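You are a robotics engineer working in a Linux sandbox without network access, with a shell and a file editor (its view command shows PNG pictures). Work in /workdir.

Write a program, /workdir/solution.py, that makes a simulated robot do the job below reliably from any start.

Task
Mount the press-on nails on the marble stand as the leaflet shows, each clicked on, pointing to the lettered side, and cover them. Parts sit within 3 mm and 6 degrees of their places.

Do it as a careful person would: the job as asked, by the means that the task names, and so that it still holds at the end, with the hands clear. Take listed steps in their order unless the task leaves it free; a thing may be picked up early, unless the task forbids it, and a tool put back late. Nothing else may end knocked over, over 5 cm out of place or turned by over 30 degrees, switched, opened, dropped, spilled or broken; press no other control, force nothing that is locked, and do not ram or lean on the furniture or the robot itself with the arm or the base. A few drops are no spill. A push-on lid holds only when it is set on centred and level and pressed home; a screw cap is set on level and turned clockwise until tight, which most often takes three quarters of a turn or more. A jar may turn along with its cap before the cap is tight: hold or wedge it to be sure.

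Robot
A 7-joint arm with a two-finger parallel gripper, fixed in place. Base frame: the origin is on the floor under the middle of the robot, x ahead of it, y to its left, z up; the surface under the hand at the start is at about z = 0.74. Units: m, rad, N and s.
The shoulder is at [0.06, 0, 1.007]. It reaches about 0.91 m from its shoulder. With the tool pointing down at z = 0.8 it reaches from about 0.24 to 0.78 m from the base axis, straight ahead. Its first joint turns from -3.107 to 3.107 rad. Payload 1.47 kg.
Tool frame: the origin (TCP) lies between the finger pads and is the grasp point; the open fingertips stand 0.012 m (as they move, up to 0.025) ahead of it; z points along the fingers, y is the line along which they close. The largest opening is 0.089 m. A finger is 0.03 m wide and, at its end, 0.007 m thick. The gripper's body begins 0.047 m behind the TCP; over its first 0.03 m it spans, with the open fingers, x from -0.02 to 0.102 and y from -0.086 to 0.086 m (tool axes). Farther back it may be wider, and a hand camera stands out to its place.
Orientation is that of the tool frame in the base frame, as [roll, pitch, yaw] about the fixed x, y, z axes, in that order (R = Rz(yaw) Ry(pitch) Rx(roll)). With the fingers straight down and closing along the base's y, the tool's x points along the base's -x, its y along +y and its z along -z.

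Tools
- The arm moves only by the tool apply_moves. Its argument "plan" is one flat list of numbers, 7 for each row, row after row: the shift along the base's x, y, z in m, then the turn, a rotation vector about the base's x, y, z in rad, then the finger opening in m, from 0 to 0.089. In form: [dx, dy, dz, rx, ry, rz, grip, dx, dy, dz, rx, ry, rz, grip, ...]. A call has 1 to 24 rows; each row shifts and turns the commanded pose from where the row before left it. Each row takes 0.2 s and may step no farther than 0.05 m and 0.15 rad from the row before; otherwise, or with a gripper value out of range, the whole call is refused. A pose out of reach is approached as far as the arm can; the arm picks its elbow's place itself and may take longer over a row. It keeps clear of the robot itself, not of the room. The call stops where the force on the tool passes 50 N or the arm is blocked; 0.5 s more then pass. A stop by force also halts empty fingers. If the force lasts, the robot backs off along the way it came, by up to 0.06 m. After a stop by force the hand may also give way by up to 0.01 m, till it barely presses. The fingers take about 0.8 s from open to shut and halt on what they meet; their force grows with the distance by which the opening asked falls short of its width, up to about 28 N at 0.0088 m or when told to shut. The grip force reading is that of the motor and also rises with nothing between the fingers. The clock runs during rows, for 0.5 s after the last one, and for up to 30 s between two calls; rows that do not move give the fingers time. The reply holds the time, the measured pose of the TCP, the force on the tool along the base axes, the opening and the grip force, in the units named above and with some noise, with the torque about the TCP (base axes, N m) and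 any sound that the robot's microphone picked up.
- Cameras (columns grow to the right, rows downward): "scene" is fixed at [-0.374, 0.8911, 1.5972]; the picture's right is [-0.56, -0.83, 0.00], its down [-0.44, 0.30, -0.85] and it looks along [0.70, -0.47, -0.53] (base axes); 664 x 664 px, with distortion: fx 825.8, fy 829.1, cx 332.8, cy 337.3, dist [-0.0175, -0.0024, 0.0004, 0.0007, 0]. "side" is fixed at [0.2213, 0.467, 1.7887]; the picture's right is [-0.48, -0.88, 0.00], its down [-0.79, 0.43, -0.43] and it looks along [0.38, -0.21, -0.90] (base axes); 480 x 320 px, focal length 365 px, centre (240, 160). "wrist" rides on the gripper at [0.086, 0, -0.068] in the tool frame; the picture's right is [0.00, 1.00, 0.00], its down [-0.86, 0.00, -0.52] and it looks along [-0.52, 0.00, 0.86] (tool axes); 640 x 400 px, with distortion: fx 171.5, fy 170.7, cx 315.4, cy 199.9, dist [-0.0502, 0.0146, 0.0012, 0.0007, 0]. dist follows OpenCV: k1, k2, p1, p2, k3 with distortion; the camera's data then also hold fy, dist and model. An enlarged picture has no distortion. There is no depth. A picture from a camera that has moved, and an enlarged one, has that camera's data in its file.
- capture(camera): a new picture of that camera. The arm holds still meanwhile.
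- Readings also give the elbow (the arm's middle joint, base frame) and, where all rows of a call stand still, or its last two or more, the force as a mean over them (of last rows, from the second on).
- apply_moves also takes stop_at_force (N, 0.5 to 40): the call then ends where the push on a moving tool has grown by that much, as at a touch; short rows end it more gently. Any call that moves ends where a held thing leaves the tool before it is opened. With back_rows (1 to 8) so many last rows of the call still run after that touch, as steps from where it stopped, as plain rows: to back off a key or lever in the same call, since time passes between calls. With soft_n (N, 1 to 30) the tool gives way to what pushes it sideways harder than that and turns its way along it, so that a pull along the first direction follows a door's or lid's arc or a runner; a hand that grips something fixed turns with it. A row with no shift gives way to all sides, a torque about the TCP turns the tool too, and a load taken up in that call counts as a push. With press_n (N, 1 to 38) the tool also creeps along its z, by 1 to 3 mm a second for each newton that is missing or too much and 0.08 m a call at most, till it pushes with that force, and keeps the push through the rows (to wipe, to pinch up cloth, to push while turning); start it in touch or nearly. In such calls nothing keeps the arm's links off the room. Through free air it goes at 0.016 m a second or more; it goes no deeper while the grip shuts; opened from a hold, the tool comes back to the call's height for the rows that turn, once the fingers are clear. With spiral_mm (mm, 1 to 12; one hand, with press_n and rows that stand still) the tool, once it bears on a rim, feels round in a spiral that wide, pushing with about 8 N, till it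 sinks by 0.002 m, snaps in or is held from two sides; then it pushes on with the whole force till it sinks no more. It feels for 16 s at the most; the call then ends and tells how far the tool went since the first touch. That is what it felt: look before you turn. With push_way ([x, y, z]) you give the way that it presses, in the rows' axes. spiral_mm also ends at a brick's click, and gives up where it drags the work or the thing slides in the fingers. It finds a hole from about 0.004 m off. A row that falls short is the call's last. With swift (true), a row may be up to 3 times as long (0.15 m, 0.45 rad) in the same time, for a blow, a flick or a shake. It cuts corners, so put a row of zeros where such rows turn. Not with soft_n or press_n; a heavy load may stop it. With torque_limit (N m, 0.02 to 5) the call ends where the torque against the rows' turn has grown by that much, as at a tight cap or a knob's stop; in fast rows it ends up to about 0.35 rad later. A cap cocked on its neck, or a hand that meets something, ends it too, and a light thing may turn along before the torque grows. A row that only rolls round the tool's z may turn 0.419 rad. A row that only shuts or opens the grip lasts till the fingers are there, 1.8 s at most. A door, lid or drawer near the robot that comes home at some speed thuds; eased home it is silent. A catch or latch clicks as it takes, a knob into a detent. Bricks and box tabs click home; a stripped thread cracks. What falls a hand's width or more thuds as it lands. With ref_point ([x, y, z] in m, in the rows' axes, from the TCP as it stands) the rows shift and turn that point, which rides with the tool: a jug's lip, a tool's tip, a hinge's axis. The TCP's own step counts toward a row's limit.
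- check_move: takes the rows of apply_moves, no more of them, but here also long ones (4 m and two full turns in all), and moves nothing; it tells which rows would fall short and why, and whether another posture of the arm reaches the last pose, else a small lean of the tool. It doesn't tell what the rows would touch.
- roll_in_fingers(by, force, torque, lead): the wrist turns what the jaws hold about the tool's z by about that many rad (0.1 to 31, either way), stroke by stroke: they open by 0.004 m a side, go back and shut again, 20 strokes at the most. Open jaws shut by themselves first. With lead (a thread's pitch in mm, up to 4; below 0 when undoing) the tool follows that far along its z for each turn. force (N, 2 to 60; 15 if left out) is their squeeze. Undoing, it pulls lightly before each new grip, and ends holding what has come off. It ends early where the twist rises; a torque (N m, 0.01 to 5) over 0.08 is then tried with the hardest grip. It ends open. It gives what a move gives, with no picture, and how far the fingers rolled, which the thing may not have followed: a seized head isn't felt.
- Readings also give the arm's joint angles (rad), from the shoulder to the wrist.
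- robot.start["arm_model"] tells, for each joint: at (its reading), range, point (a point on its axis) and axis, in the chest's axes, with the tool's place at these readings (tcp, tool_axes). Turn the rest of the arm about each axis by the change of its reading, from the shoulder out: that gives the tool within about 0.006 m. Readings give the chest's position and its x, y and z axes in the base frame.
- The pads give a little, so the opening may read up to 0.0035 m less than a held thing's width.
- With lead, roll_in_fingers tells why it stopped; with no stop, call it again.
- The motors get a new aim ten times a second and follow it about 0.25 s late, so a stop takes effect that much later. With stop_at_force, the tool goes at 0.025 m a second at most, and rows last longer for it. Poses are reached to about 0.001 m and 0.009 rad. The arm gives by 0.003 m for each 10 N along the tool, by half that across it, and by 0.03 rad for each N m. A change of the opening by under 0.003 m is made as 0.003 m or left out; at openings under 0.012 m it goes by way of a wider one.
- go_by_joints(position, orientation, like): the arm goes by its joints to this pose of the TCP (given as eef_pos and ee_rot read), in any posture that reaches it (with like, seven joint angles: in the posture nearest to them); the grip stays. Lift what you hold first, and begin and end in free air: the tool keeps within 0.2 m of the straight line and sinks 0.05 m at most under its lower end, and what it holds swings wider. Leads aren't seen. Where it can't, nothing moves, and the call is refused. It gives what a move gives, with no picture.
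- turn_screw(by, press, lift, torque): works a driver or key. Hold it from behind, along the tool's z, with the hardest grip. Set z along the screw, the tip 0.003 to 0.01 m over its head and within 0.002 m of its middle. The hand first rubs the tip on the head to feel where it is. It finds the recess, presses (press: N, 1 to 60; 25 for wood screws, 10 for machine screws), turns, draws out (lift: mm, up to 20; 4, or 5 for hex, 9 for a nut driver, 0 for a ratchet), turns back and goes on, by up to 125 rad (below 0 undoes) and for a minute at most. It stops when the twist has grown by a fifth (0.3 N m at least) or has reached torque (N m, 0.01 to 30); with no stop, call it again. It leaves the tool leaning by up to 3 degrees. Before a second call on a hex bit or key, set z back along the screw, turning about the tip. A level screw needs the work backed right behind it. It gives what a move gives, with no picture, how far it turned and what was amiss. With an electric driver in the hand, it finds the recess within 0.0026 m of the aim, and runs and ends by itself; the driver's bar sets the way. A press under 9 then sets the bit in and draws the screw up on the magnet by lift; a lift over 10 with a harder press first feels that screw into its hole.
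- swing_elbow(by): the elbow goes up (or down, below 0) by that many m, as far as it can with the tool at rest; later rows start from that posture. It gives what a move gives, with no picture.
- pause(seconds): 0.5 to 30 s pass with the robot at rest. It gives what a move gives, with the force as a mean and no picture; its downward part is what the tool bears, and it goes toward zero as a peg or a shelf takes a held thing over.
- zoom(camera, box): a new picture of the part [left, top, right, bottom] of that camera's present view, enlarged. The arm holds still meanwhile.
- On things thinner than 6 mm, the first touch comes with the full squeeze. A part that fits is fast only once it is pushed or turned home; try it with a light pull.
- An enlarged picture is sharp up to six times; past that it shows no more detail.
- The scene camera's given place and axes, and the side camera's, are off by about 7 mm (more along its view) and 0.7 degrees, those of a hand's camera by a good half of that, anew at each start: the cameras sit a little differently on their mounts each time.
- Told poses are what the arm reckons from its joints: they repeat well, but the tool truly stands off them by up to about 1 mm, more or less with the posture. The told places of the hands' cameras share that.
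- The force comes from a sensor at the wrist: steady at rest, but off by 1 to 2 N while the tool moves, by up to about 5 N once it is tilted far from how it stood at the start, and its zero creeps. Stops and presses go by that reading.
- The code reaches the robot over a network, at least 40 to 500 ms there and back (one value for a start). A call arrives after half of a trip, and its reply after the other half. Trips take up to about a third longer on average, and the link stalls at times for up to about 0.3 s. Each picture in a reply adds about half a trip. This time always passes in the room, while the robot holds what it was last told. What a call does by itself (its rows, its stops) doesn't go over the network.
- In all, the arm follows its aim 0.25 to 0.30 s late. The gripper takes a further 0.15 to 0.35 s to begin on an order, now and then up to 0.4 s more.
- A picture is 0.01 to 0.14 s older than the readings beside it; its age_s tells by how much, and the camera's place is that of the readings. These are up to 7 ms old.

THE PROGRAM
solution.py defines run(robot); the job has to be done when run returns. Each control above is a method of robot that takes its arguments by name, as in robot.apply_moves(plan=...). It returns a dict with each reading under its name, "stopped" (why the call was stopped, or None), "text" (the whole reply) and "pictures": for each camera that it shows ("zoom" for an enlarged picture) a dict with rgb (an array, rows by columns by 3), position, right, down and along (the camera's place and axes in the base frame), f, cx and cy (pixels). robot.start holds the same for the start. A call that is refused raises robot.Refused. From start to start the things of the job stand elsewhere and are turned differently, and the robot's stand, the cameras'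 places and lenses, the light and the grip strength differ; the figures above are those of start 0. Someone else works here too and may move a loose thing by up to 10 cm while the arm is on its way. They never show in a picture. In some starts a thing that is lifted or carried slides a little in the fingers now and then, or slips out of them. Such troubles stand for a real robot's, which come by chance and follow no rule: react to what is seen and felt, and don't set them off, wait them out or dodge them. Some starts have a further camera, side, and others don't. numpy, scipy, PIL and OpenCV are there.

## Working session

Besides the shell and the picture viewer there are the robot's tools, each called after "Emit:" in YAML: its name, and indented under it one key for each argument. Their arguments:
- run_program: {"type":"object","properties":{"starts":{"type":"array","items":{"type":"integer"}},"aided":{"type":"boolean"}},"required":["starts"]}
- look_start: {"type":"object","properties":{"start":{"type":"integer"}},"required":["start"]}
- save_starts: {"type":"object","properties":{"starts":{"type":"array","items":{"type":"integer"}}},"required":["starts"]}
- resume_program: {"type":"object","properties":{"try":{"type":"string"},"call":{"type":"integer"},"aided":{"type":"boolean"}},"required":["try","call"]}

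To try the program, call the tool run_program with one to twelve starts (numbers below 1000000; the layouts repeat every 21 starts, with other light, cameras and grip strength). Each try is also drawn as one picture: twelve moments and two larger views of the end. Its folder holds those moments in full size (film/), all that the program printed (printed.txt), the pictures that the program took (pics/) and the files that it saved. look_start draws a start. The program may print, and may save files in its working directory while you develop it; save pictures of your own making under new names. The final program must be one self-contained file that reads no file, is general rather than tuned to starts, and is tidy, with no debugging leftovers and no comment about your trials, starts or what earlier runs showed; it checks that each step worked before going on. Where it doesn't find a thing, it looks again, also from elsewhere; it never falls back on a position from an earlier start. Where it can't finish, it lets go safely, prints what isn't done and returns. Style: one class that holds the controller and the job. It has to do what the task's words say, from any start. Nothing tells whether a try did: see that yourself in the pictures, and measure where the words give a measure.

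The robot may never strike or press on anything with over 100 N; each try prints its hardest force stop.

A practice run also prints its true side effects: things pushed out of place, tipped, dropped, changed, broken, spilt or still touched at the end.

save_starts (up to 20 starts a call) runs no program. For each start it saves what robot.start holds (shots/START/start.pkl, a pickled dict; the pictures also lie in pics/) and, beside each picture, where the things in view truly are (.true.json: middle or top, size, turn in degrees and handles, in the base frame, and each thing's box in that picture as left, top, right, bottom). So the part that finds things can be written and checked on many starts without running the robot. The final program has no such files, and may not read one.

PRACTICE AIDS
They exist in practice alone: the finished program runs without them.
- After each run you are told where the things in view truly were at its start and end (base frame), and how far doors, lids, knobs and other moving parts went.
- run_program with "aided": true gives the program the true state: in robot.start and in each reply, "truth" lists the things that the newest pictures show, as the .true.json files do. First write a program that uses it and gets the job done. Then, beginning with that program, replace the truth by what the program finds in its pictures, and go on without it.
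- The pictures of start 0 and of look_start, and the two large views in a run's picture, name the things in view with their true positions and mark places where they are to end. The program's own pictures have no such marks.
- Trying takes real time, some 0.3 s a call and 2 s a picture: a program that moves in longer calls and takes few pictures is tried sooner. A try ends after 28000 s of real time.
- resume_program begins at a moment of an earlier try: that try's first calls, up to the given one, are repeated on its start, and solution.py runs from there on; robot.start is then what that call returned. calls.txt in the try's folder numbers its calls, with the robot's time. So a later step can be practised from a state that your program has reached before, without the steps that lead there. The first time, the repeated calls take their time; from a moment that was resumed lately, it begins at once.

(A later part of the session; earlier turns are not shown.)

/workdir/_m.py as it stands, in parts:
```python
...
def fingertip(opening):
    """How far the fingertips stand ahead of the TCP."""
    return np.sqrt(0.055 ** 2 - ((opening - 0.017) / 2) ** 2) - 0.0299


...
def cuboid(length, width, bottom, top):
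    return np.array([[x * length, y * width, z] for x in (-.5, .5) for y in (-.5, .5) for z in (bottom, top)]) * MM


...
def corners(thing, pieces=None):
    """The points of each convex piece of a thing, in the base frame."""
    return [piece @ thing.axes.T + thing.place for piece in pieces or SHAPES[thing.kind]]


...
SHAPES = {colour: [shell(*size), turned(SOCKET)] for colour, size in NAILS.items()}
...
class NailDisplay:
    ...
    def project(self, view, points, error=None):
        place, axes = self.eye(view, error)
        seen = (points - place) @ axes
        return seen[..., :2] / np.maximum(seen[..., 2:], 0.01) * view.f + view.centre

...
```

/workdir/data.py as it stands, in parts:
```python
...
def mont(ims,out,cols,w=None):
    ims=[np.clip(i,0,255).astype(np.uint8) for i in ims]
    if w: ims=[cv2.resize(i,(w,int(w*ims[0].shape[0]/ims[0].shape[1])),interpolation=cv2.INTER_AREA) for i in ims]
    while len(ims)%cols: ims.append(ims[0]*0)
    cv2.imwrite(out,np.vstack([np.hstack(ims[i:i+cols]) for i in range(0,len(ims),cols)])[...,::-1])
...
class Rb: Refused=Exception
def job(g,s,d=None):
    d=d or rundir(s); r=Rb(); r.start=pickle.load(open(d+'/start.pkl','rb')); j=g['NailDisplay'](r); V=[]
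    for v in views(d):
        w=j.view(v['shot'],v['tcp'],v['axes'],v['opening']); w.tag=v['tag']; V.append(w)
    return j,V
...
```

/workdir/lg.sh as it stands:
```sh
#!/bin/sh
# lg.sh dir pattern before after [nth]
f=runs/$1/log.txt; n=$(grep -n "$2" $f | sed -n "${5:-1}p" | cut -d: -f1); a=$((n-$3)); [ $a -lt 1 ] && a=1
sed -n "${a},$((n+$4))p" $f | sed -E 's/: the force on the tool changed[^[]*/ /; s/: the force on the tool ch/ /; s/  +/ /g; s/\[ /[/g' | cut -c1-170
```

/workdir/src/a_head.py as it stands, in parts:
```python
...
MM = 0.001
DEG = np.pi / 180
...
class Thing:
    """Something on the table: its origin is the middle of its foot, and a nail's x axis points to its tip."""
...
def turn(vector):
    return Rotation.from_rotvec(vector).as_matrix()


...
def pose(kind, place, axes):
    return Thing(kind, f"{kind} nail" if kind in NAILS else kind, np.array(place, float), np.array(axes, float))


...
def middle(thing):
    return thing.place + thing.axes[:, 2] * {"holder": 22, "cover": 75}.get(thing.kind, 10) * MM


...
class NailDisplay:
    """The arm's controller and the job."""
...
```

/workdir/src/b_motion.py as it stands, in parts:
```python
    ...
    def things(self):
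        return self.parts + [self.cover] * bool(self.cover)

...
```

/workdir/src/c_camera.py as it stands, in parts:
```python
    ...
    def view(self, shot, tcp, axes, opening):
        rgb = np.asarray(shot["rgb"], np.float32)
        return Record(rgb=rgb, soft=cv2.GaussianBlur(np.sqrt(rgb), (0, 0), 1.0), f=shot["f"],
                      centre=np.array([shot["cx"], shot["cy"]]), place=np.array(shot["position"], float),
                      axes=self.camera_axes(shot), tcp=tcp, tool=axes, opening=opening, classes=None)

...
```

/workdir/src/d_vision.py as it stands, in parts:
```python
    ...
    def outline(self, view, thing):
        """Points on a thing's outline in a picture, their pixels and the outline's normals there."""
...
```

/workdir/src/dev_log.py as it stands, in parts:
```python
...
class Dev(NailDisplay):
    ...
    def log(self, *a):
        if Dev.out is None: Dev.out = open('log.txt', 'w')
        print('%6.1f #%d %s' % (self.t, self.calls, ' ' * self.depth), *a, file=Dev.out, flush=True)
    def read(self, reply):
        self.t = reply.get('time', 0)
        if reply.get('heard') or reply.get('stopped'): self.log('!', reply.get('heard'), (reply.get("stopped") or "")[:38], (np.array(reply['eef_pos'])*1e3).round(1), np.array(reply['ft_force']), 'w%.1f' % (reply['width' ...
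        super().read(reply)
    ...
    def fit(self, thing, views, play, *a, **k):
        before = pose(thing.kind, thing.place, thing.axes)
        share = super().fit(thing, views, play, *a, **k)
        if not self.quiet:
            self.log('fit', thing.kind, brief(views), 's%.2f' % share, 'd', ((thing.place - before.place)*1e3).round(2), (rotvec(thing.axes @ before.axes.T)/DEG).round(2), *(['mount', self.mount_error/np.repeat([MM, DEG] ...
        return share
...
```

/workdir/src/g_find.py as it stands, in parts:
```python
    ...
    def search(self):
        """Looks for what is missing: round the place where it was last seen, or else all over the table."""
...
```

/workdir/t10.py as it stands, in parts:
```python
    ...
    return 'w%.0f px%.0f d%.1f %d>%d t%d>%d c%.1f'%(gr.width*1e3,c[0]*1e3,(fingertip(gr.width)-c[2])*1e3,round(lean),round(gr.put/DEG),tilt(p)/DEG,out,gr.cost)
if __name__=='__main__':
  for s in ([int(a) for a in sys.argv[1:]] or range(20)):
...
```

```bash
cd /workdir; cat > dbg.py <<'EOF'
import numpy as np, cv2, pickle, glob, os, sys, subprocess
from data import mont, Rb
subprocess.run('cd /workdir; cat src/a_head.py > _m.py; echo >> _m.py; cat src/b_motion.py src/c_camera.py src/d_vision.py src/e_survey.py src/f_grasp.py src/g_find.py src/h_job.py >> _m.py',shell=True)
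from _m import *
np.set_printoptions(suppress=True,linewidth=170,precision=2)
def load(run,n,j=None):
    d='runs/'+run
    if j is None:
        r=Rb(); r.start=pickle.load(open(d+'/start.pkl','rb')); j=NailDisplay(r)
    v=pickle.load(open(d+'/v%03d.pkl'%n,'rb')); v['shot']['rgb']=cv2.imdecode(v['shot']['rgb'],1)
    st=v['state']; mk=lambda x: x and Thing(**{k:w for k,w in x.items() if k in Thing.__dataclass_fields__})
    for k,x in st.items(): setattr(j,k,[mk(y) for y in x] if k in('parts','boards') else mk(x) if k in('stand','cover','leaflet','held') else x)
    if j.held: j.held=min([t for t in j.things() if t.kind==j.held.kind],key=lambda t:np.linalg.norm(t.place-j.held.place))
    j.tcp,j.axes,j.width=v['tcp'],v['axes'],v['opening']; j.grip=j.width
    if 'joints' in v: j.joints=v['joints']
    w=j.view(v['shot'],v['tcp'],v['axes'],v['opening']); w.truth=v['truth']; w.n=n
    return j,w
def draw(j,w,things=(),text=''):
    im=np.clip(w.rgb*(1 if j.balance is None else j.balance),0,255).astype(np.uint8).copy()
    for t in things:
        if t is None: continue
        for u in j.outline(w,t)[1][::2]: cv2.circle(im,tuple(np.round(u).astype(int).tolist()),1,(255,0,255),-1)
    cv2.putText(im,'v%d %s'%(w.n,text),(4,20),0,.7,(255,255,0),2)
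    return cv2.resize(im,(640,400))
def sheet_of(items,cols=3,w=500,over=True):
    ims=[]
    for run,n in items:
        j,v=load(run,n); ims.append(draw(j,v,j.things() if over else [],run[4:]))
    mont(ims,'m.png',cols,w)
if __name__=='__main__':
    items=[];over=True
    for a in sys.argv[1:]:
        if a=='raw': over=False
        elif '_' in a: run=a
        else: items.append((run,int(a)))
    sheet_of(items,over=over)
EOF
for d in 014_start0 014_start1 014_start2; do grep -B2 "SETBACK.*turned" runs/$d/log.txt | grep -E "recognise|fit" | sed -E 's/  +/ /g' | cut -c1-130 | head -10; done
```

```text
1277.1 #911 recognise [v115] <white [501. 150.8 835.7] rpy[ 0.1 0.1 -174.5] s0.16> d [-10.72 -3.89 0. ] dyaw 1.1
1277.1 #911 fit white [v115] s0.21 d [-0.22 0.11 -0. ] [-0.13 1.77 -1.02]
1342.5 #960 recognise [v121] <white [499.7 157. 834.8] rpy[ -0.1 -0.1 174.9] s0.23> d [-11.48 1.16 0. ] dyaw -9.5
1342.5 #960 fit white [v121] s0.25 d [-0.09 -0.32 -0. ] [-0.02 0.29 -1.12]
1410.5 #1012 recognise [v127] <white [499.2 151.3 835.4] rpy[ -0. -0.1 -172.3] s0.19> d [-12.14 -4.14 0. ] dyaw 3.1
1410.5 #1012 fit white [v127] s0.20 d [-0.18 -0.17 0. ] [-0.12 1.69 0.23]
1482.0 #1067 recognise [v133] <white [498.9 153. 834.9] rpy[ 0.1 -0.1 -179.1] s0.17> d [-12.09 -2.98 -0. ] dyaw -3.4
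1482.0 #1067 fit white [v133] s0.28 d [0.06 0.32 0. ] [ 0.01 -0.07 0.44]
1550.6 #1120 recognise [v139] <white [500.6 151.7 834.6] rpy[ -0.1 -0.1 -173.8] s0.16> d [-11.03 -3.75 0. ] dyaw 2.0
1550.6 #1120 fit white [v139] s0.27 d [-0.14 -0.14 -0. ] [-0.12 1.57 -0.14]
 654.0 #517 recognise [v88] <holder [556.9 103. 834.6] rpy[ 0.1 -0.2 -88.5] s0.38> d [4.28 1.07 0. ] dyaw 0.4
 654.0 #517 fit holder [v88] s0.37 d [-0.56 -0.02 -0. ] [-0.02 0.88 -0. ]
 802.9 #634 recognise [v97] <holder [558.6 102.4 834.6] rpy[ 0. 0.2 -88.7] s0.33> d [6.58 0.28 0. ] dyaw 0.5
 802.9 #634 fit holder [v97] s0.37 d [ 0.31 -0.08 -0. ] [ 0.01 -0.67 -0. ]
 864.4 #682 recognise [v103] <holder [559.5 101.9 834.1] rpy[ 0.1 0.1 -90.6] s0.27> d [7.28 0.69 0. ] dyaw -1.6
 864.4 #682 fit holder [v103] s0.30 d [ 0.31 -0.04 0. ] [ 0.02 -1.23 -0. ]
 999.6 #793 recognise [v124] <holder [558.9 102.5 834.7] rpy[ 0.2 -0.1 -87.5] s0.29> d [6.89 0.81 0. ] dyaw 1.5
 999.6 #793 fit holder [v124] s0.36 d [0.64 0.13 0. ] [ 0.04 -2.16 0. ]
1293.9 #1033 recognise [v170] <holder [562.7 102.3 834.8] rpy[ -0.1 0.1 -86. ] s0.31> d [ 9.91 0.92 -0. ] dyaw 3.4
1293.9 #1033 fit holder [v170] s0.36 d [0.01 0.12 0. ] [-0. 0.24 0. ]
 827.0 #532 recognise [v87] <holder [546. -7.7 834.9] rpy[ -0.2 0. -83.3] s0.36> d [11.09 2.17 0. ] dyaw 2.2
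 827.0 #532 fit holder [v87] s0.30 d [-0.37 -0.12 0. ] [-0.18 2.25 0. ]
1021.9 #663 recognise [v114] <holder [545.7 -7.7 835. ] rpy[ 0.1 0.1 -90.4] s0.30> d [11.6 2.41 -0. ] dyaw -4.5
1021.9 #663 fit holder [v114] s0.39 d [-0.47 -0.08 -0. ] [-0.15 2. 0. ]
1110.3 #719 recognise [v120] <holder [546. -7.8 836. ] rpy[ -0.2 0.1 -77.9] s0.34> d [11.56 2.52 0. ] dyaw 7.6
1110.3 #719 fit holder [v120] s0.36 d [-0.22 -0.01 0. ] [-0.08 1. 0. ]
1193.1 #774 recognise [v126] <holder [546.4 -7.8 834.9] rpy[ 0.3 0. -87.2] s0.34> d [11.72 2.42 0. ] dyaw -1.4
1193.1 #774 fit holder [v126] s0.31 d [ 0.06 -0.03 0. ] [ 0.02 -0.26 -0. ]
1298.3 #841 recognise [v132] <holder [544.2 -8. 834.7] rpy[ 0.2 0. -93.6] s0.35> d [9.63 2.43 0. ] dyaw -8.0
1298.3 #841 fit holder [v132] s0.31 d [-0.24 -0.11 -0. ] [-0.08 1.04 0. ]
```

```bash
cd /workdir; python3 dbg.py 014_start0 115 121 014_start1 88 170 014_start2 87 014_start3 41 43 128 130
```

```text
(no output)
```

View /workdir/m.png

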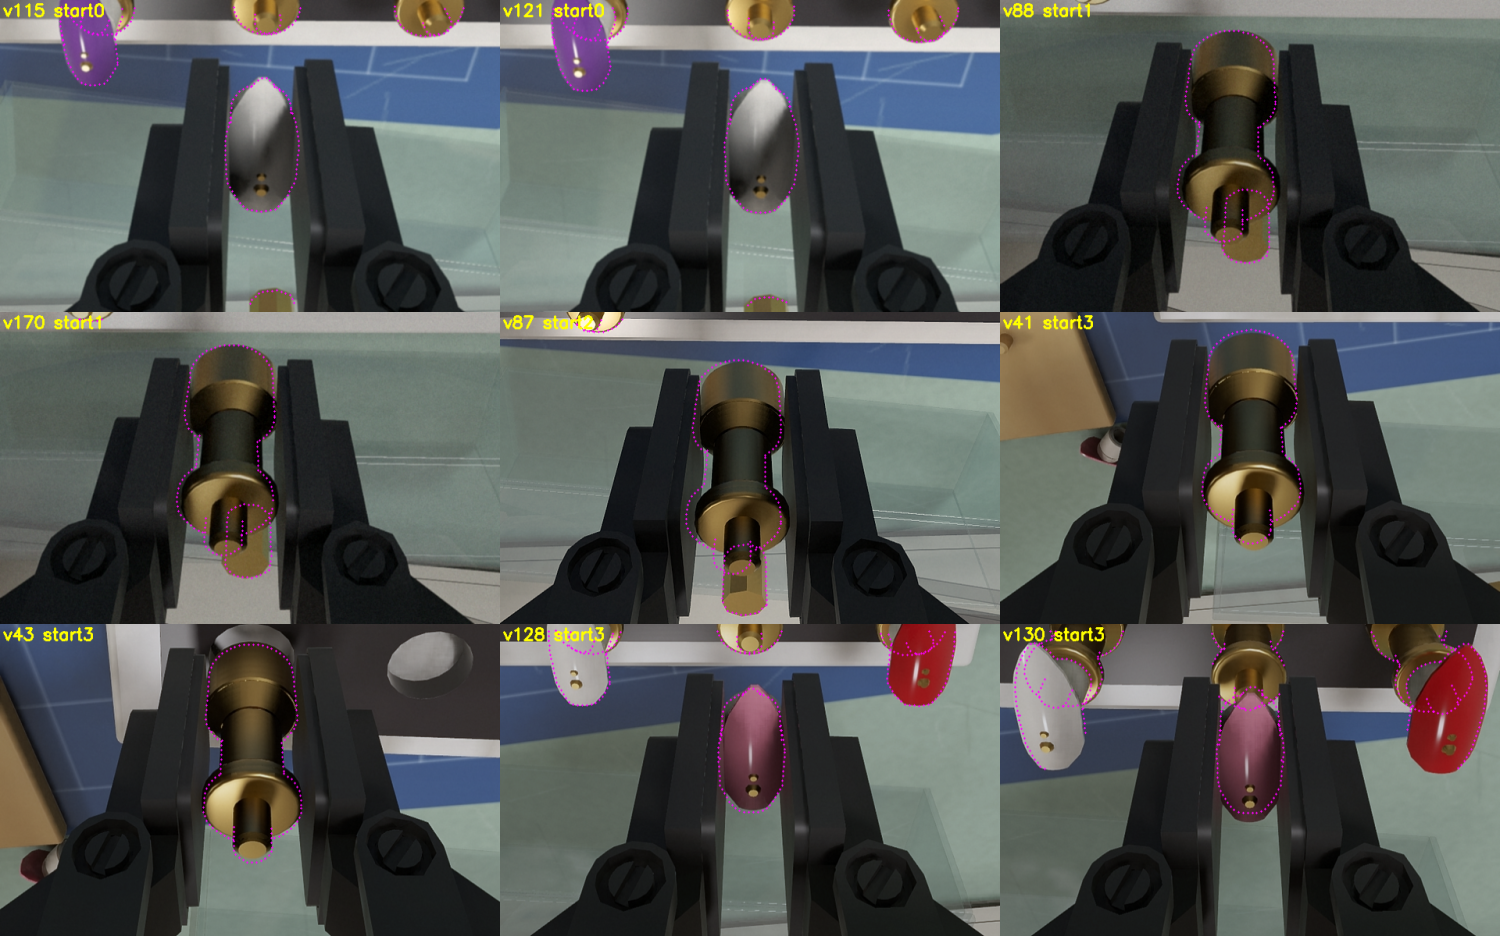

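```bash
cd /workdir; cat > u1.py <<'EOF'
from dbg import *
import re
def inhand(run):
    L=open('runs/'+run+'/log.txt').read().split('\n'); out=[]; first=None
    for i,l in enumerate(L):
        if ' insert ' in l: first=True
        m=re.search(r'recognise \[v(\d+)\]',l)
        if m and 'fit stand' in L[i-1] and 'line_up' in L[i-2]: out.append((int(m.group(1)),first)); first=False
    return out
if __name__=='__main__':
  ims=[]
  for run in ['014_start%d'%s for s in range(4)]:
    j=None
    for n,first in inhand(run):
        j,v=load(run,n,j); t=j.held
        if first: p0,a0=t.place_in_hand.copy(),t.axes_in_hand.copy(); print(); print(run[4:],n,t.kind,(p0*1e3).round(1),end=' '); k=0
        k+=1
        if k>3: continue
        c=pose(t.kind,j.tcp+j.axes@p0,j.axes@a0)
        s=j.fit(c,[v],(2,2,0,0,0,3*(t.kind!='holder')),(12,8,6,5,4),j.axes)
        d=j.axes.T@(c.place-j.tcp)-p0
        e=pose(t.kind,c.place,c.axes); s2=j.fit(e,[v],(3,2,3,0,0,3*(t.kind!='holder')),(6,5,4),j.axes); d2=j.axes.T@(e.place-j.tcp)-p0
        print('| %.2f %5.2f %5.2f z%.1f'%(s,d[0]*1e3,d[1]*1e3,d2[2]*1e3),end=' ')
        if t.kind!='holder' and k<3 and run[-1] in '23': ims.append(draw(j,v,[c],t.kind)[50:350,220:420])
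  mont(ims[:21],'m.png',7)
EOF
python3 u1.py
```

```text
start0 41 holder [-0.2 -0.  34.5] | 0.72  0.03  0.41 z-0.3 | 0.69 -0.31  0.14 z-0.5 
start0 47 holder [-1.   0.2 34.1] | 0.73 -0.23 -0.64 z-0.2 | 0.70 -0.41 -0.25 z-0.4 
start0 60 holder [ 0.2  0.1 34.8] | 0.70  1.66 -0.24 z-0.5 | 0.76  1.69 -0.49 z-0.0 
start0 72 holder [-0.1 -0.1 35.4] | 0.67  1.28 -0.20 z-0.7 | 0.63  1.25 -0.19 z-0.7 
start0 81 holder [ 1.3 -0.1 34.5] | 0.65  0.93  0.13 z-0.7 | 0.68  0.71 -0.09 z-0.5 
start0 87 purple [ 0.2  0.2 28.6] | 0.53 -0.12  0.02 z0.6 | 0.51 -0.31 -0.10 z0.5 
start0 93 red [-0.  -0.  28.8] | 0.37 -0.79  0.50 z0.5 | 0.48 -0.13  0.38 z0.8 | 0.49 -0.30  0.07 z0.3 
start0 115 white [-0.2 -0.  28.3] | 0.58 -0.02 -0.11 z-0.6 
start0 121 white [ 0.3  0.  28.2] | 0.63 -0.27 -0.03 z-0.2 
start0 127 white [ 0.3  0.  27.7] | 0.63  0.21  0.22 z-0.2 
start0 133 white [ 0.2 -0.1 28. ] | 0.66 -0.02 -0.22 z-0.4 
start0 139 white [ 0.1 -0.  28.2] | 0.65 -0.55 -0.06 z-0.6 
start0 148 blue [-0.9  0.2 28.5] | 0.50  0.62 -0.32 z1.2 | 0.55  1.23 -0.59 z0.7 
start0 188 pink [ 0.   0.2 27.9] | 0.53 -0.42 -0.53 z-0.0 | 0.55 -0.30 -0.36 z-0.3 
start0 200 blue [-0.   0.  28.8] | 0.45 -0.07 -0.03 z1.2 
start1 69 holder [-0.4  0.  34.5] | 0.67 -0.17  1.07 z-0.9 | 0.65 -0.65  0.76 z-1.2 
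start1 75 holder [-0.8  0.2 34.9] | 0.63 -0.35  0.65 z-1.2 | 0.63 -0.12  0.51 z-1.0 
start1 88 holder [ 0.1 -0.2 34.5] | 0.67  0.08  1.03 z-1.1 
start1 97 holder [-0.   0.1 34.8] | 0.61 -2.09  0.34 z-1.4 
start1 103 holder [ 0.   0.1 34.6] | 0.66 -2.06  0.68 z-1.0 
start1 124 holder [-0.5  0.  34.5] | 0.73 -1.82  0.83 z-0.5 
start1 170 holder [ 0.4 -0.1 34.9] | 0.69  0.00  0.85 z-0.8 
start1 176 holder [ 0.3 -0.  34.6] | 0.67 -1.58  0.60 z-1.0 
start2 72 holder [ 0.5  0.1 34.9] | 0.57 -0.22  1.48 z-0.4 | 0.56 -0.75  1.65 z-0.5 
start2 78 holder [ 1.  -0.  34.3] | 0.62  2.12  1.67 z1.2 | 0.68  1.96  1.39 z0.8 
start2 87 holder [ 0.5  0.1 34.1] | 0.58 -0.53  1.50 z-0.5 
start2 114 holder [ 0.6 -0.  34.7] | 0.72 -0.68  0.81 z-0.3 
start2 120 holder [ 0.1 -0.  34.6] | 0.81 -0.83  1.44 z-0.5 
start2 126 holder [-0.2  0.1 34.2] | 0.79 -0.80  1.03 z-0.1 
start2 132 holder [ 0.1 -0.  34.8] | 0.63  0.84  1.60 z-0.7 
start2 138 holder [-0.2 -0.1 35.2] | 0.66  1.22  1.18 z-0.4 
start2 144 holder [ 0.   0.1 34. ] | 0.78 -0.89  0.80 z-0.3 
start2 152 holder [-0.3 -0.2 34.5] | 0.82 -0.86  1.55 z-0.2 | 0.75 -0.69  1.37 z-0.3 
start2 158 holder [-0.4  0.  34.2] | 0.74  0.08  0.98 z0.1 | 0.80  0.56  0.77 z0.3 
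start2 164 holder [ 1.2  0.1 34.4] | 0.54 -1.16  1.73 z-0.9 | 0.63 -1.04  1.49 z-0.7 
start2 170 purple [ 0.  -0.  28.2] | 0.74 -0.29  1.25 z0.6 | 0.69 -0.18  1.55 z0.3 
start2 176 white [-0.4  0.1 28.7] | 0.41 -2.23  0.76 z-0.5 | 0.30 -1.59  0.67 z-1.8 
start2 190 white [ 0.3  0.  27.8] | 0.67 -0.49  1.29 z-0.2 | 0.60 -0.27  1.13 z-0.1 
start2 201 red [-0.1  0.  27.9] | 0.62 -1.21  1.00 z-0.0 | 0.66 -0.74  1.40 z0.4 
start2 238 pink [-0.1 -0.  27.9] | 0.74 -0.67  1.35 z0.6 | 0.56 -1.07  0.90 z-0.2 
start2 254 white [-0.1 -0.  27.6] | 0.63 -0.33  1.00 z0.5 
start3 41 holder [-0.1  0.  35.4] | 0.68 -0.75  0.42 z-1.6 | 0.65  0.04  0.31 z-1.2 
start3 47 holder [-0.6  0.1 34.5] | 0.63 -0.52  0.11 z-1.5 | 0.67 -0.57  0.00 z-1.3 
start3 56 holder [ 0.1 -0.3 33.7] | 0.63  0.54  0.54 z-1.0 | 0.64  0.42  0.57 z-1.1 
start3 65 holder [-0.8  0.2 34.9] | 0.39  0.99  0.59 z-1.5 | 0.44  0.90  0.16 z-1.3 
start3 74 holder [ 0.1  0.3 34.5] | 0.79  0.92 -0.12 z0.3 | 0.77  0.97  0.14 z0.3 | 0.76  0.57  0.29 z0.1 
start3 90 purple [ 0.6 -0.  27.2] | 0.56 -1.16  0.42 z-0.4 | 0.58 -1.12  0.21 z-0.4 
start3 96 red [-0.2  0.2 27.9] | 0.50  0.46 -0.11 z-0.7 | 0.57  0.46  0.38 z-0.6 
start3 102 white [ 0.1  0.  28.2] | 0.50  0.52  0.13 z-0.7 | 0.43 -0.30 -0.12 z0.2 | 0.48 -0.38 -0.06 z0.7 
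start3 113 blue [-0.1 -0.  28.3] | 0.41  0.82  0.26 z1.5 | 0.48  0.51  0.19 z1.2 
start3 128 pink [ 0.9  0.  28.5] | 0.48  0.85  0.22 z-0.9 | 0.43 -0.71  0.01 z-0.8 
```

View /workdir/m.png

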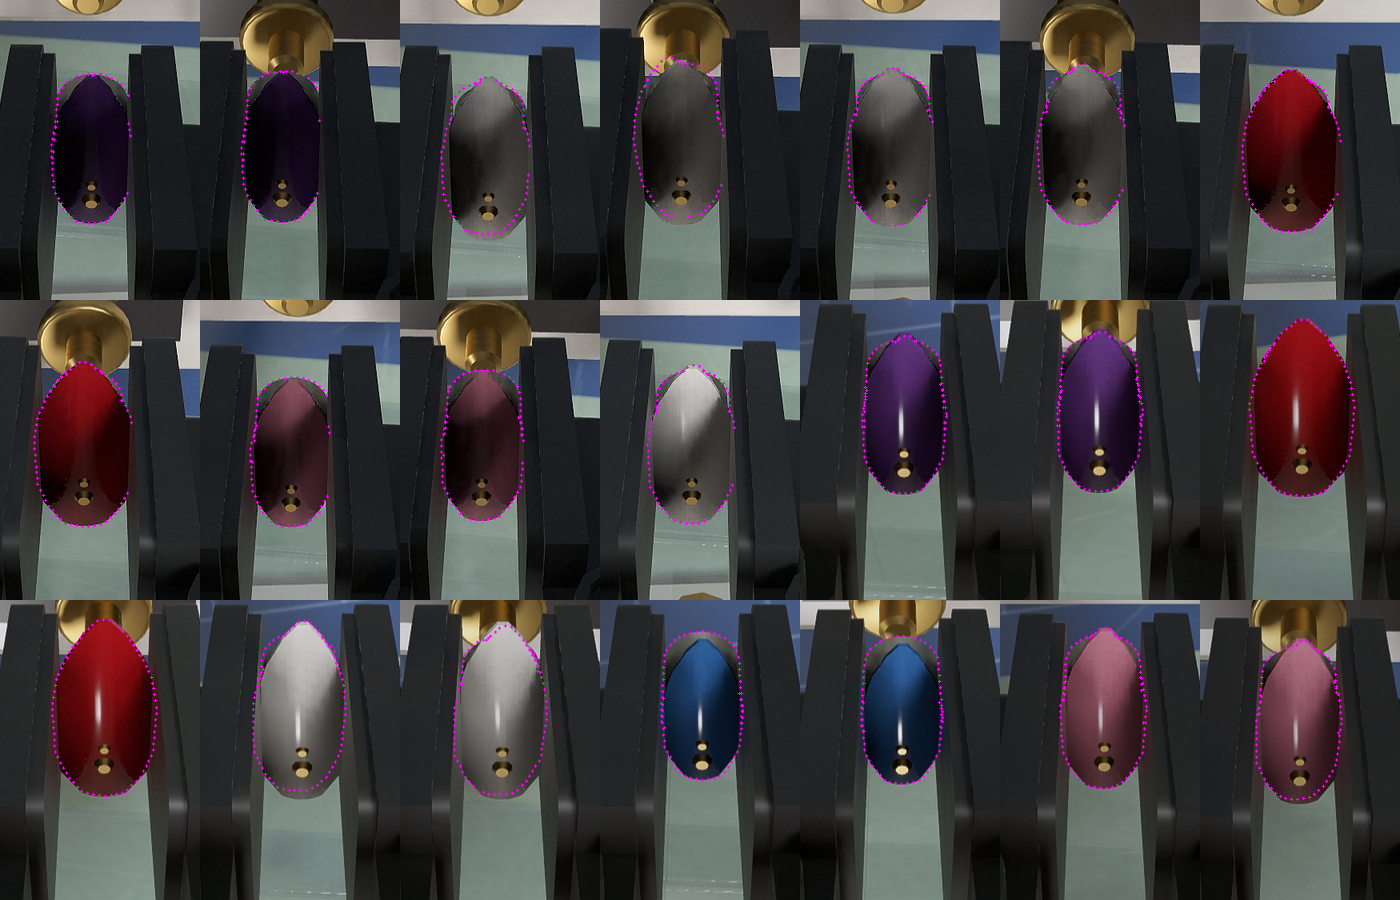

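```bash
cd /workdir; ./lg.sh 014_start0 "SETBACK the red nail does not" 108 0 | grep -E "hold |feel|fit holder|insert|!" | cut -c1-120 | head -42; echo; grep -h -B3 "SETBACK.*held up" runs/014_start0/log.txt | sed -E 's/  +/ /g' | cut -c1-260 | head -12;  ./lg.sh 014_start1 "SETBACK" 32 0 | cut -c1-120
```

```text
1068.4 #746 feel_down 4.7 False [0.4 -0.1 -4. ] [0.1 0.2 0.1]
1070.0 #747 hold [-0.01 -0.02 28.84] w15.6 <red [583.2 -223.8 748.2] rpy[0. 0. -116.4] s0.79>
1071.4 #748 insert -2
1081.8 #755 hold [-0.77 0.53 28.83] w15.6 <red [504.9 244. 834.9] rpy[0.2 -0.4 179.6] s0.79>
1081.8 #755 fit holder [v93] s0.76 d [-0.03 -0.15 0. ] [0. 0. 0.]
1085.6 #759 hold [-0.18 0.37 28.83] w15.6 <red [503.7 242.9 811.9] rpy[-0.2 0.5 -174.6] s0.79>
1085.6 #759 fit holder [v95] s0.48 d [-0.09 0.07 0. ] [0. 0. 0.]
1096.0 #766 ! None stopped in row 10 [505.3 243.5 835.2] [-0.1 0. 0.9] w15.6
1099.2 #768 ! None stopped in row 6 [505.3 243.4 835.2] [-0.2 0.3 0.6] w15.6
1100.5 #769 feel_down 15.0 True [0. 0. -2.5] [-0.1 0.1 0.5]
1100.5 #769 hold [-0.19 0.37 29.04] w15.6 <red [505.1 244. 806.2] rpy[-0.6 -0. -175.5] s0.79>
1102.7 #773 hold [-0.58 0.07 29.04] w15.6 <red [505.3 243.5 811.5] rpy[-0.5 0.1 -175.4] s0.79>
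1102.7 #773 fit holder [v97] s0.38 d [0.11 0.12 0. ] [0. 0. 0.]
1112.8 #780 ! None stopped in row 9 [504.7 243.7 835.2] [0. 0. 0.2] w15.6
1116.0 #782 ! None stopped in row 6 [504.6 243.4 835.2] [0.1 0.3 0. ] w15.6
1117.3 #783 feel_down 15.0 True [0.2 -0.3 -2.4] [-0.1 0.1 0.4]
1117.3 #783 hold [-0.58 0.07 28.93] w15.6 <red [504. 242.9 806.2] rpy[-0.2 -0.2 -175.4] s0.79>
1119.5 #787 hold [-0.86 -0.15 28.93] w15.6 <red [504. 242.8 812.1] rpy[-0.2 0.1 -175.4] s0.79>
1119.5 #787 fit holder [v99] s0.40 d [0. 0.36 0. ] [0. 0. 0.]
1129.7 #794 ! None stopped in row 8 [506.3 243.4 835.2] [-0.1 0.1 0.1] w15.6
1132.8 #796 ! None stopped in row 6 [506.2 243.3 835.1] [-0.3 0.1 0.9] w15.6
1134.1 #797 feel_down 15.0 True [0.6 0.3 -1.7] [-0.2 0.1 0.4]
1134.1 #797 hold [-0.86 -0.15 29.03] w15.6 <red [506.6 243.4 806.2] rpy[-0.2 0.1 -175.5] s0.79>
1136.3 #801 hold [-1.13 0.13 29.03] w15.6 <red [506.2 243.5 811.8] rpy[-0.2 0.5 -175.3] s0.79>
1136.3 #801 fit holder [v101] s0.47 d [0.4 0.58 0. ] [0. 0. 0.]
1146.4 #808 ! None stopped in row 8 [504.1 243.2 835.1] [-0.2 0.2 0.5] w15.6
1149.5 #810 ! None stopped in row 6 [503.9 243. 835.3] [0.2 -0.1 0.6] w15.6
1150.8 #811 feel_down 15.0 True [0.7 0.6 -1.9] [0.1 0. 0.4]
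1150.8 #811 hold [-1.13 0.13 29.22] w15.6 <red [504.3 243.4 806.2] rpy[-0.2 -0.1 -175.3] s0.79>
1153.0 #815 hold [-0.98 0.39 29.22] w15.6 <red [503.6 243.2 811.6] rpy[-0.1 -0.5 -175.1] s0.79>
1153.0 #815 fit holder [v103] s0.51 d [0.28 0.44 0. ] [0. 0. 0.]
1163.3 #822 ! None stopped in row 10 [504.2 243. 834.9] [0. 0.3 0.7] w15.6
1166.5 #824 ! None stopped in row 6 [504.4 243.1 834.9] [-0.1 0.4 0.9] w15.6
1167.8 #825 feel_down 15.0 True [-0.2 0.5 -3.1] [-0.1 0.4 0.2]
1167.8 #825 hold [-0.97 0.39 28.73] w15.6 <red [504.8 243.5 806.2] rpy[0.1 -0.1 -175.6] s0.79>
1170.0 #829 hold [-0.18 0.05 28.74] w15.6 <red [503.5 242.3 811.9] rpy[0.1 -0.4 -175.6] s0.79>
1170.0 #829 fit holder [v105] s0.47 d [0.67 0.31 0. ] [0. 0. 0.]
1180.2 #836 ! None stopped in row 9 [505.5 245.1 834.7] [-0.3 0.1 0. ] w15.6
1183.3 #838 ! None stopped in row 5 [504.9 244.6 834.8] [0. 0. 0.] w15.6
1184.6 #839 feel_down 15.0 True [0.5 0.7 -2.4] [0.1 -0.2 -0.2]
1184.6 #839 hold [-0.18 0.05 28.84] w15.6 <red [505. 244.7 806.2] rpy[0.1 0.3 -175.6] s0.79>
1186.8 #843 hold [-0.65 0.23 28.84] w15.6 <red [505.3 244.6 811.8] rpy[0.1 0.5 -175.3] s0.79>

2337.3 #1674 REFUSED go_by_joints it found no way there; nothing moved
2374.4 #1703 REFUSED go_by_joints it found no way there; nothing moved
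2377.6 #1704 REFUSED go_by_joints it found no way there; nothing moved
2378.9 #1705 SETBACK the arm was held up on its way
2378.9 #1705 SETBACK the arm was held up on its way
--
2561.5 #1834 survey
2615.6 #1871 REFUSED go_by_joints it found no way there; nothing moved
2618.4 #1872 REFUSED go_by_joints it found no way there; nothing moved
2619.7 #1873 SETBACK the arm was held up on its way
2619.7 #1873 SETBACK the arm was held up on its way
--
 0.0 #0 search
 0.0 #0 survey
 35.0 #32 fit board [v1 v2 v3 ..] s0.46 d [2.57 1.59 0. ] [0. 0. 0.55]
 35.0 #32 fit board [v1 v2 v3 ..] s0.35 d [3.27 0.92 0. ] [0. 0. 0.61]
 35.0 #32 fit leaflet [v1 v2 v3 ..] s0.57 d [0.22 0.59 0. ] [0. 0. -1.06]
 35.0 #32 fit marble [v1 v2 v3 ..] s0.58 d [4.2 0.01 0. ] [0. 0. -1.4]
 35.0 #32 fit stand [v1 v2 v3 ..] s0.97 d [3.76 1.82 0. ] [0. 0. 0.46] mount [1.18 0.01 -4.91 -0.89 0.35 -0.42]
 35.0 #32 calibrate
 54.0 #43 reach [552.4 77.8 804.9] err [0.3 -0.5 -0.8] 
 58.1 #44 ! None stopped in row 17 [553.1 77.5 791. ] [0.2 -0.4 0.4] w0.0
 60.4 #46 ! None stopped in row 3 [553. 77.3 791. ] [0.5 -0.2 0.6] w0.0
 61.5 #47 feel_down 26.0 True [0.2 0.1 -13.1] [0.5 -0.1 0.1]
 100.2 #77 fit stand [v8 v9 v10 ..] s0.90 d [0.19 1.85 0. ] [0. 0. 0.05] mount [3.83 2.42 -4.88 -0.49 0.14 -0.5 ]
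 100.2 #77 fit board [v1 v2 v3 ..] s0.86 d [0.56 1.27 0. ] [0. 0. -2.08]
 100.2 #77 fit board [v1 v2 v3 ..] s0.68 d [0.36 -0.47 0. ] [0. 0. 1.47]
 100.2 #77 fit leaflet [v1 v2 v3 ..] s0.93 d [-0.28 0.91 0. ] [0. 0. -1.16]
 100.2 #77 inspect [cover] [445.5 231.1 814.6]
 106.6 #81 inspect [cover] [433.5 270. 814.6]
 112.3 #87 recognise [v17 v18] <cover [450.2 274.2 672. ] rpy[-5.3 8.4 9.2] s0.42> d [6.26 1.25 -24.96] 
 119.5 #93 recognise [v19 v20] <cover [467.5 289.4 670.6] rpy[6.2 -6.6 3.4] s0.38> d [0.16 -1.21 -14.93] 
 125.9 #99 recognise [v21 v22] <cover [460.7 279.3 675.1] rpy[-3.8 -0.2 -6.7] s0.44> d [0.51 2.93 -9.44] 
 125.9 #99 inspect [cover] [694.6 320.4 814.6]
 136.4 #107 inspect [cover] [448.8 344.3 814.6]
 140.8 #111 inspect [cover] [675.2 347.5 814.6]
 147.7 #118 recognise [v25 v26] <cover [736.4 349.6 670.8] rpy[-2.8 -1.6 4.6] s0.52> d [14.11 -4.4 -26.97] 
 160.7 #127 recognise [v27 v28] <cover [727.8 350.8 678.1] rpy[2.6 1. 10.2] s0.38> d [-1.22 -2.13 -8.96] 
 160.7 #127 SETBACK no clear view was found
```

```bash
cd /workdir; python3 dbg.py 014_start0 92 93 95 97 101 107 014_start1 2 6 15; python3 - <<'EOF'
from dbg import *
for n in (91,93,95,97,99,101,103):
    j,v=load('014_start0',n); T=v.truth; T=T['things'] if isinstance(T,dict) else T
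    print(n,(j.held and (j.held.place+j.held.axes@[.08*.033,0,.0083])*1e3),[(x['name'][:4],x['centre'],x['tilt'],x['yaw']) for x in T if 'red' in x['name'] or (x['name']=='nail tip holder' and abs(x['centre'][1]-.244)<.01)])
EOF
```

```text
91 None [('nail', [0.505, 0.243, 0.783], 0, 157.0), ('red ', [0.583, -0.226, 0.756], 0, -26.0)]
93 [501.58 243.24 843.16] [('nail', [0.505, 0.243, 0.783], 0, 157.0), ('red ', [0.502, 0.243, 0.844], 13, -87.0)]
95 [501.67 242.91 820.17] [('nail', [0.505, 0.243, 0.783], 0, 157.0), ('red ', [0.501, 0.242, 0.82], 13, -82.0)]
97 [502.26 243.42 819.76] [('nail', [0.505, 0.243, 0.783], 0, 157.0), ('red ', [0.502, 0.242, 0.82], 11, -83.0)]
99 [501.09 242.75 820.37] [('nail', [0.505, 0.243, 0.783], 0, 157.0), ('red ', [0.501, 0.242, 0.821], 11, -83.0)]
101 [503.36 242.98 820.06] [('nail', [0.505, 0.244, 0.783], 0, 157.0), ('red ', [0.503, 0.242, 0.821], 11, -83.0)]
103 [501.22 242.75 819.87] [('nail', [0.506, 0.244, 0.783], 0, 157.0), ('red ', [0.501, 0.242, 0.821], 10, -82.0)]
```

View /workdir/m.png

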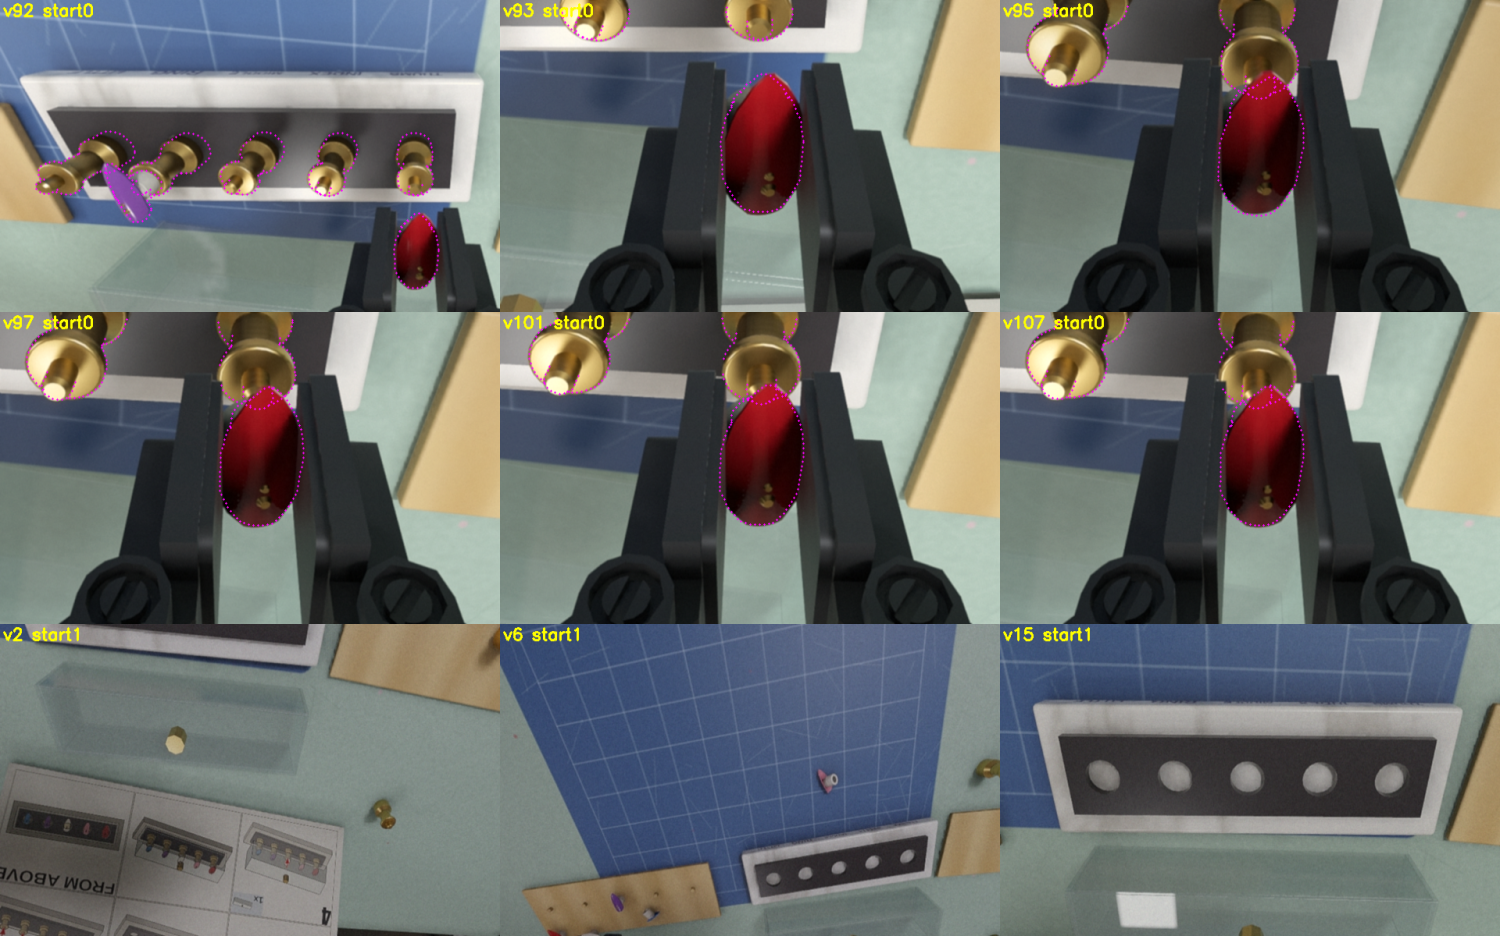

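```bash
cd /workdir; ./lg.sh 014_start0 "insert -2" 9 0 2; grep -n -i "refus" runs/014_start0/calls.txt | head -3 | cut -c1-400; sed -n '1685,1692p;1718,1724p' runs/014_start0/calls.txt | cut -c1-330
cat > u2.py <<'EOF'
from dbg import *
from u1 import inhand
import time
def tru(v,t):
    T=v.truth; T=T['things'] if isinstance(T,dict) else T
    T=[x for x in T if (x['name']=='nail tip holder')==(t.kind=='holder')]
    return min(T,key=lambda x:np.linalg.norm(x['centre']-middle(t)))
ims=[]
for run in ['014_start%d'%s for s in range(4)]:
    j=None
    for n,first in inhand(run):
        j,v=load(run,n,j); t=j.held
        if t.kind=='holder': continue
        if first: p0,a0=t.place_in_hand.copy(),t.axes_in_hand.copy(); print(); print(run[4:],n,t.kind[:4],end=' '); k=0
        k+=1
        if k>4: continue
        G=[]
        for dx in (0,-2,2):
          for roll in (0,-10,10):
            c=pose(t.kind,j.tcp+j.axes@p0,j.axes@a0); m=c.place+c.axes[:,2]*.012; c.axes=turn(c.axes[:,0]*roll*DEG)@c.axes; c.place=m-c.axes[:,2]*.012+j.axes[:,0]*dx*MM
            c.share=j.fit(c,[v],(2,2,0,6,4,4),(12,8,6,5,4),j.axes); G.append(c)
        c=max(G,key=lambda c:c.share); d=j.axes.T@(c.place-j.tcp)-p0; r=Rotation.from_matrix(c.axes).as_euler('xyz',degrees=True)
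        print('| %.2f %4.1f %4.1f r%3.0f p%3.0f T%d'%(c.share,d[0]*1e3,d[1]*1e3,r[0],r[1],tru(v,t)['tilt']),end=' ')
        if t.kind in('red','white') and k<3: ims.append(draw(j,v,[c],t.kind)[50:350,220:420])
mont(ims[:21],'m.png',7)
EOF
python3 u2.py
```

```text
1035.1 #722 mount <red [582.8 -224. 748.2] rpy[0. 0. -116.4] s0.79>
1035.1 #722 plan <red [582.8 -224. 748.2] rpy[0. 0. -116.4] s0.79>
1035.1 #722 -> grasp(w15.8 o27.8 tcp[582.8 -224. 776.3] lean-0 putNone c0.0) cpu 0.0
1035.1 #722 pick <red [582.8 -224. 748.2] rpy[0. 0. -116.4] s0.79> grasp(w15.8 o27.8 tcp[582.8 -224. 776.3] lean-0 putNone c0.0)
1050.6 #732 recognise [v91] <red [583.2 -223.8 748.2] rpy[0. 0. -116.4] s0.87> d [0.45 0.25 0. ] dyaw 0.0
1058.0 #738 reach [583.2 -223.8 799.6] err [0.3 -0.03 1. ] [0.06 -0.13 -0.06]
1065.3 #744 reach [583.2 -223.8 781.3] err [-0.3 0.27 -0.26] [-0.34 0.21 -0.06]
1068.4 #746 feel_down 4.7 False [0.4 -0.1 -4. ] [0.1 0.2 0.1]
1070.0 #747 hold [-0.01 -0.02 28.84] w15.6 <red [583.2 -223.8 748.2] rpy[0. 0. -116.4] s0.79>
1071.4 #748 insert -2
1685 2353.8 s go_by_joints
1686 2354.9 s go_by_joints
1687 2356.2 s go_by_joints
1688 2357.4 s pause
1689 2357.7 s zoom
1690 2359.2 s go_by_joints
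1691 2360.3 s go_by_joints
1692 2361.5 s pause
1718 2396.1 s go_by_joints
1719 2397.6 s go_by_joints
1720 2399.2 s go_by_joints
1721 2400.4 s pause
1722 2400.7 s zoom
1723 2402.8 s go_by_joints
1724 2404.1 s go_by_joints

start0 87 purp | 0.60 -0.7 -4.0 r 19 p  0 T0 | 0.58 -0.8 -3.5 r 16 p  0 T0 
start0 93 red | 0.64 -0.9 -3.0 r 17 p  1 T13 | 0.66 -0.4 -3.1 r 17 p  1 T13 | 0.63 -0.7 -3.5 r 18 p -0 T11 | 0.58 -0.8 -3.2 r 15 p -0 T11 
start0 115 whit | 0.61 -0.1 -0.1 r -0 p  1 T0 
start0 121 whit | 0.67 -0.3  0.1 r -1 p  0 T0 
start0 127 whit | 0.64  0.1  0.1 r  0 p  1 T0 
start0 133 whit | 0.66 -0.2 -0.2 r  0 p  1 T0 
start0 139 whit | 0.71 -0.7 -0.1 r -0 p  1 T0 
start0 148 blue | 0.62  0.5 -3.1 r 14 p -1 T0 | 0.65  1.1 -3.3 r 14 p  1 T2 
start0 188 pink | 0.65 -0.5 -0.3 r -1 p  1 T0 | 0.61 -0.4 -0.3 r -1 p  0 T0 
start0 200 blue | 0.68 -0.3 -3.0 r 14 p -1 T0 
start2 170 purp | 0.72 -0.2  0.9 r  2 p -2 T0 | 0.77 -0.2  1.3 r  2 p -0 T1 
start2 176 whit | 0.63 -3.5  1.3 r  0 p  3 T1 | 0.61 -3.5 -1.1 r 13 p -1 T1 
start2 190 whit | 0.70 -0.5  1.2 r  0 p  0 T0 | 0.68 -0.2  0.8 r  2 p -0 T0 
start2 201 red | 0.63 -1.3  0.9 r  0 p  0 T0 | 0.61 -0.7  1.1 r  1 p -0 T0 
start2 238 pink | 0.70 -0.9 -1.3 r 14 p -4 T0 | 0.72 -1.1  0.6 r  1 p  2 T2 
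start2 254 whit | 0.65 -0.3  0.9 r  1 p -0 T1 
start3 90 purp | 0.61 -1.2  0.4 r -0 p  2 T1 | 0.63 -1.2  0.2 r -0 p  1 T1 
start3 96 red | 0.61  0.3  0.4 r -2 p  1 T0 | 0.60 -0.3  3.8 r-17 p -1 T1 
start3 102 whit | 0.60 -1.5  2.4 r-11 p -1 T2 | 0.63 -1.2 -1.3 r  6 p  2 T1 | 0.62 -1.7  2.1 r-11 p -2 T2 
start3 113 blue | 0.68  0.7 -3.0 r 15 p -0 T0 | 0.71  0.3 -2.9 r 14 p  4 T4 
start3 128 pink | 0.72  0.2 -0.5 r  2 p  2 T0 | 0.65 -1.5 -0.9 r  4 p  3 T1 
```

View /workdir/m.png

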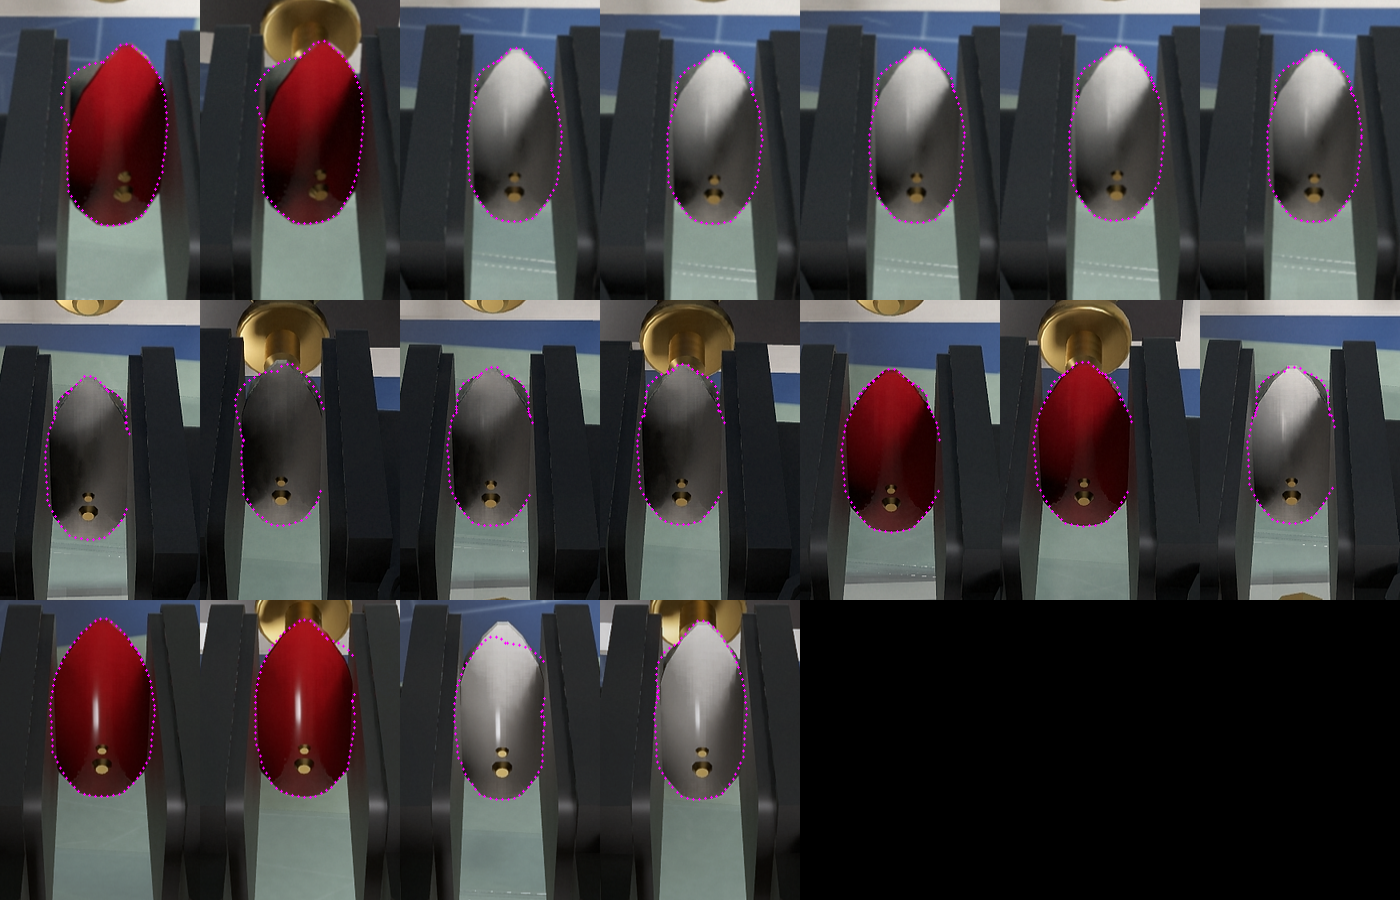

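```bash
cd /workdir; grep -A8 push_home runs/014_start[023]/log.txt | grep -E "recognise" | cut -c1-90; cat > u3.py <<'EOF'
from dbg import *
import _m
ims=[]
SHAPES['tips']=[cuboid(30,14,-14,0)]
for run,n in (('014_start3',133),('014_start3',134),('014_start3',132)):
    j,v=load(run,n); t=pose('tips',j.tcp+j.axes[:,2]*fingertip(0),j.axes); v.opening=.05
    im=np.clip((v.rgb/255)**.6*255,0,255).astype(np.uint8).copy()
    for u in j.project(v,corners(t)[0]): cv2.circle(im,tuple(np.round(u).astype(int).tolist()),2,(255,0,255),-1)
    ims.append(im)
mont(ims,'m.png',2,750)
EOF
python3 u3.py
```

```text
runs/014_start3/log.txt-1162.3 #939    recognise [v118] <blue [502.9  75.2 798. ] rpy[  1.
runs/014_start3/log.txt-1400.5 #1123    recognise [v133] <pink [524.2 204.4 798. ] rpy[  1
```

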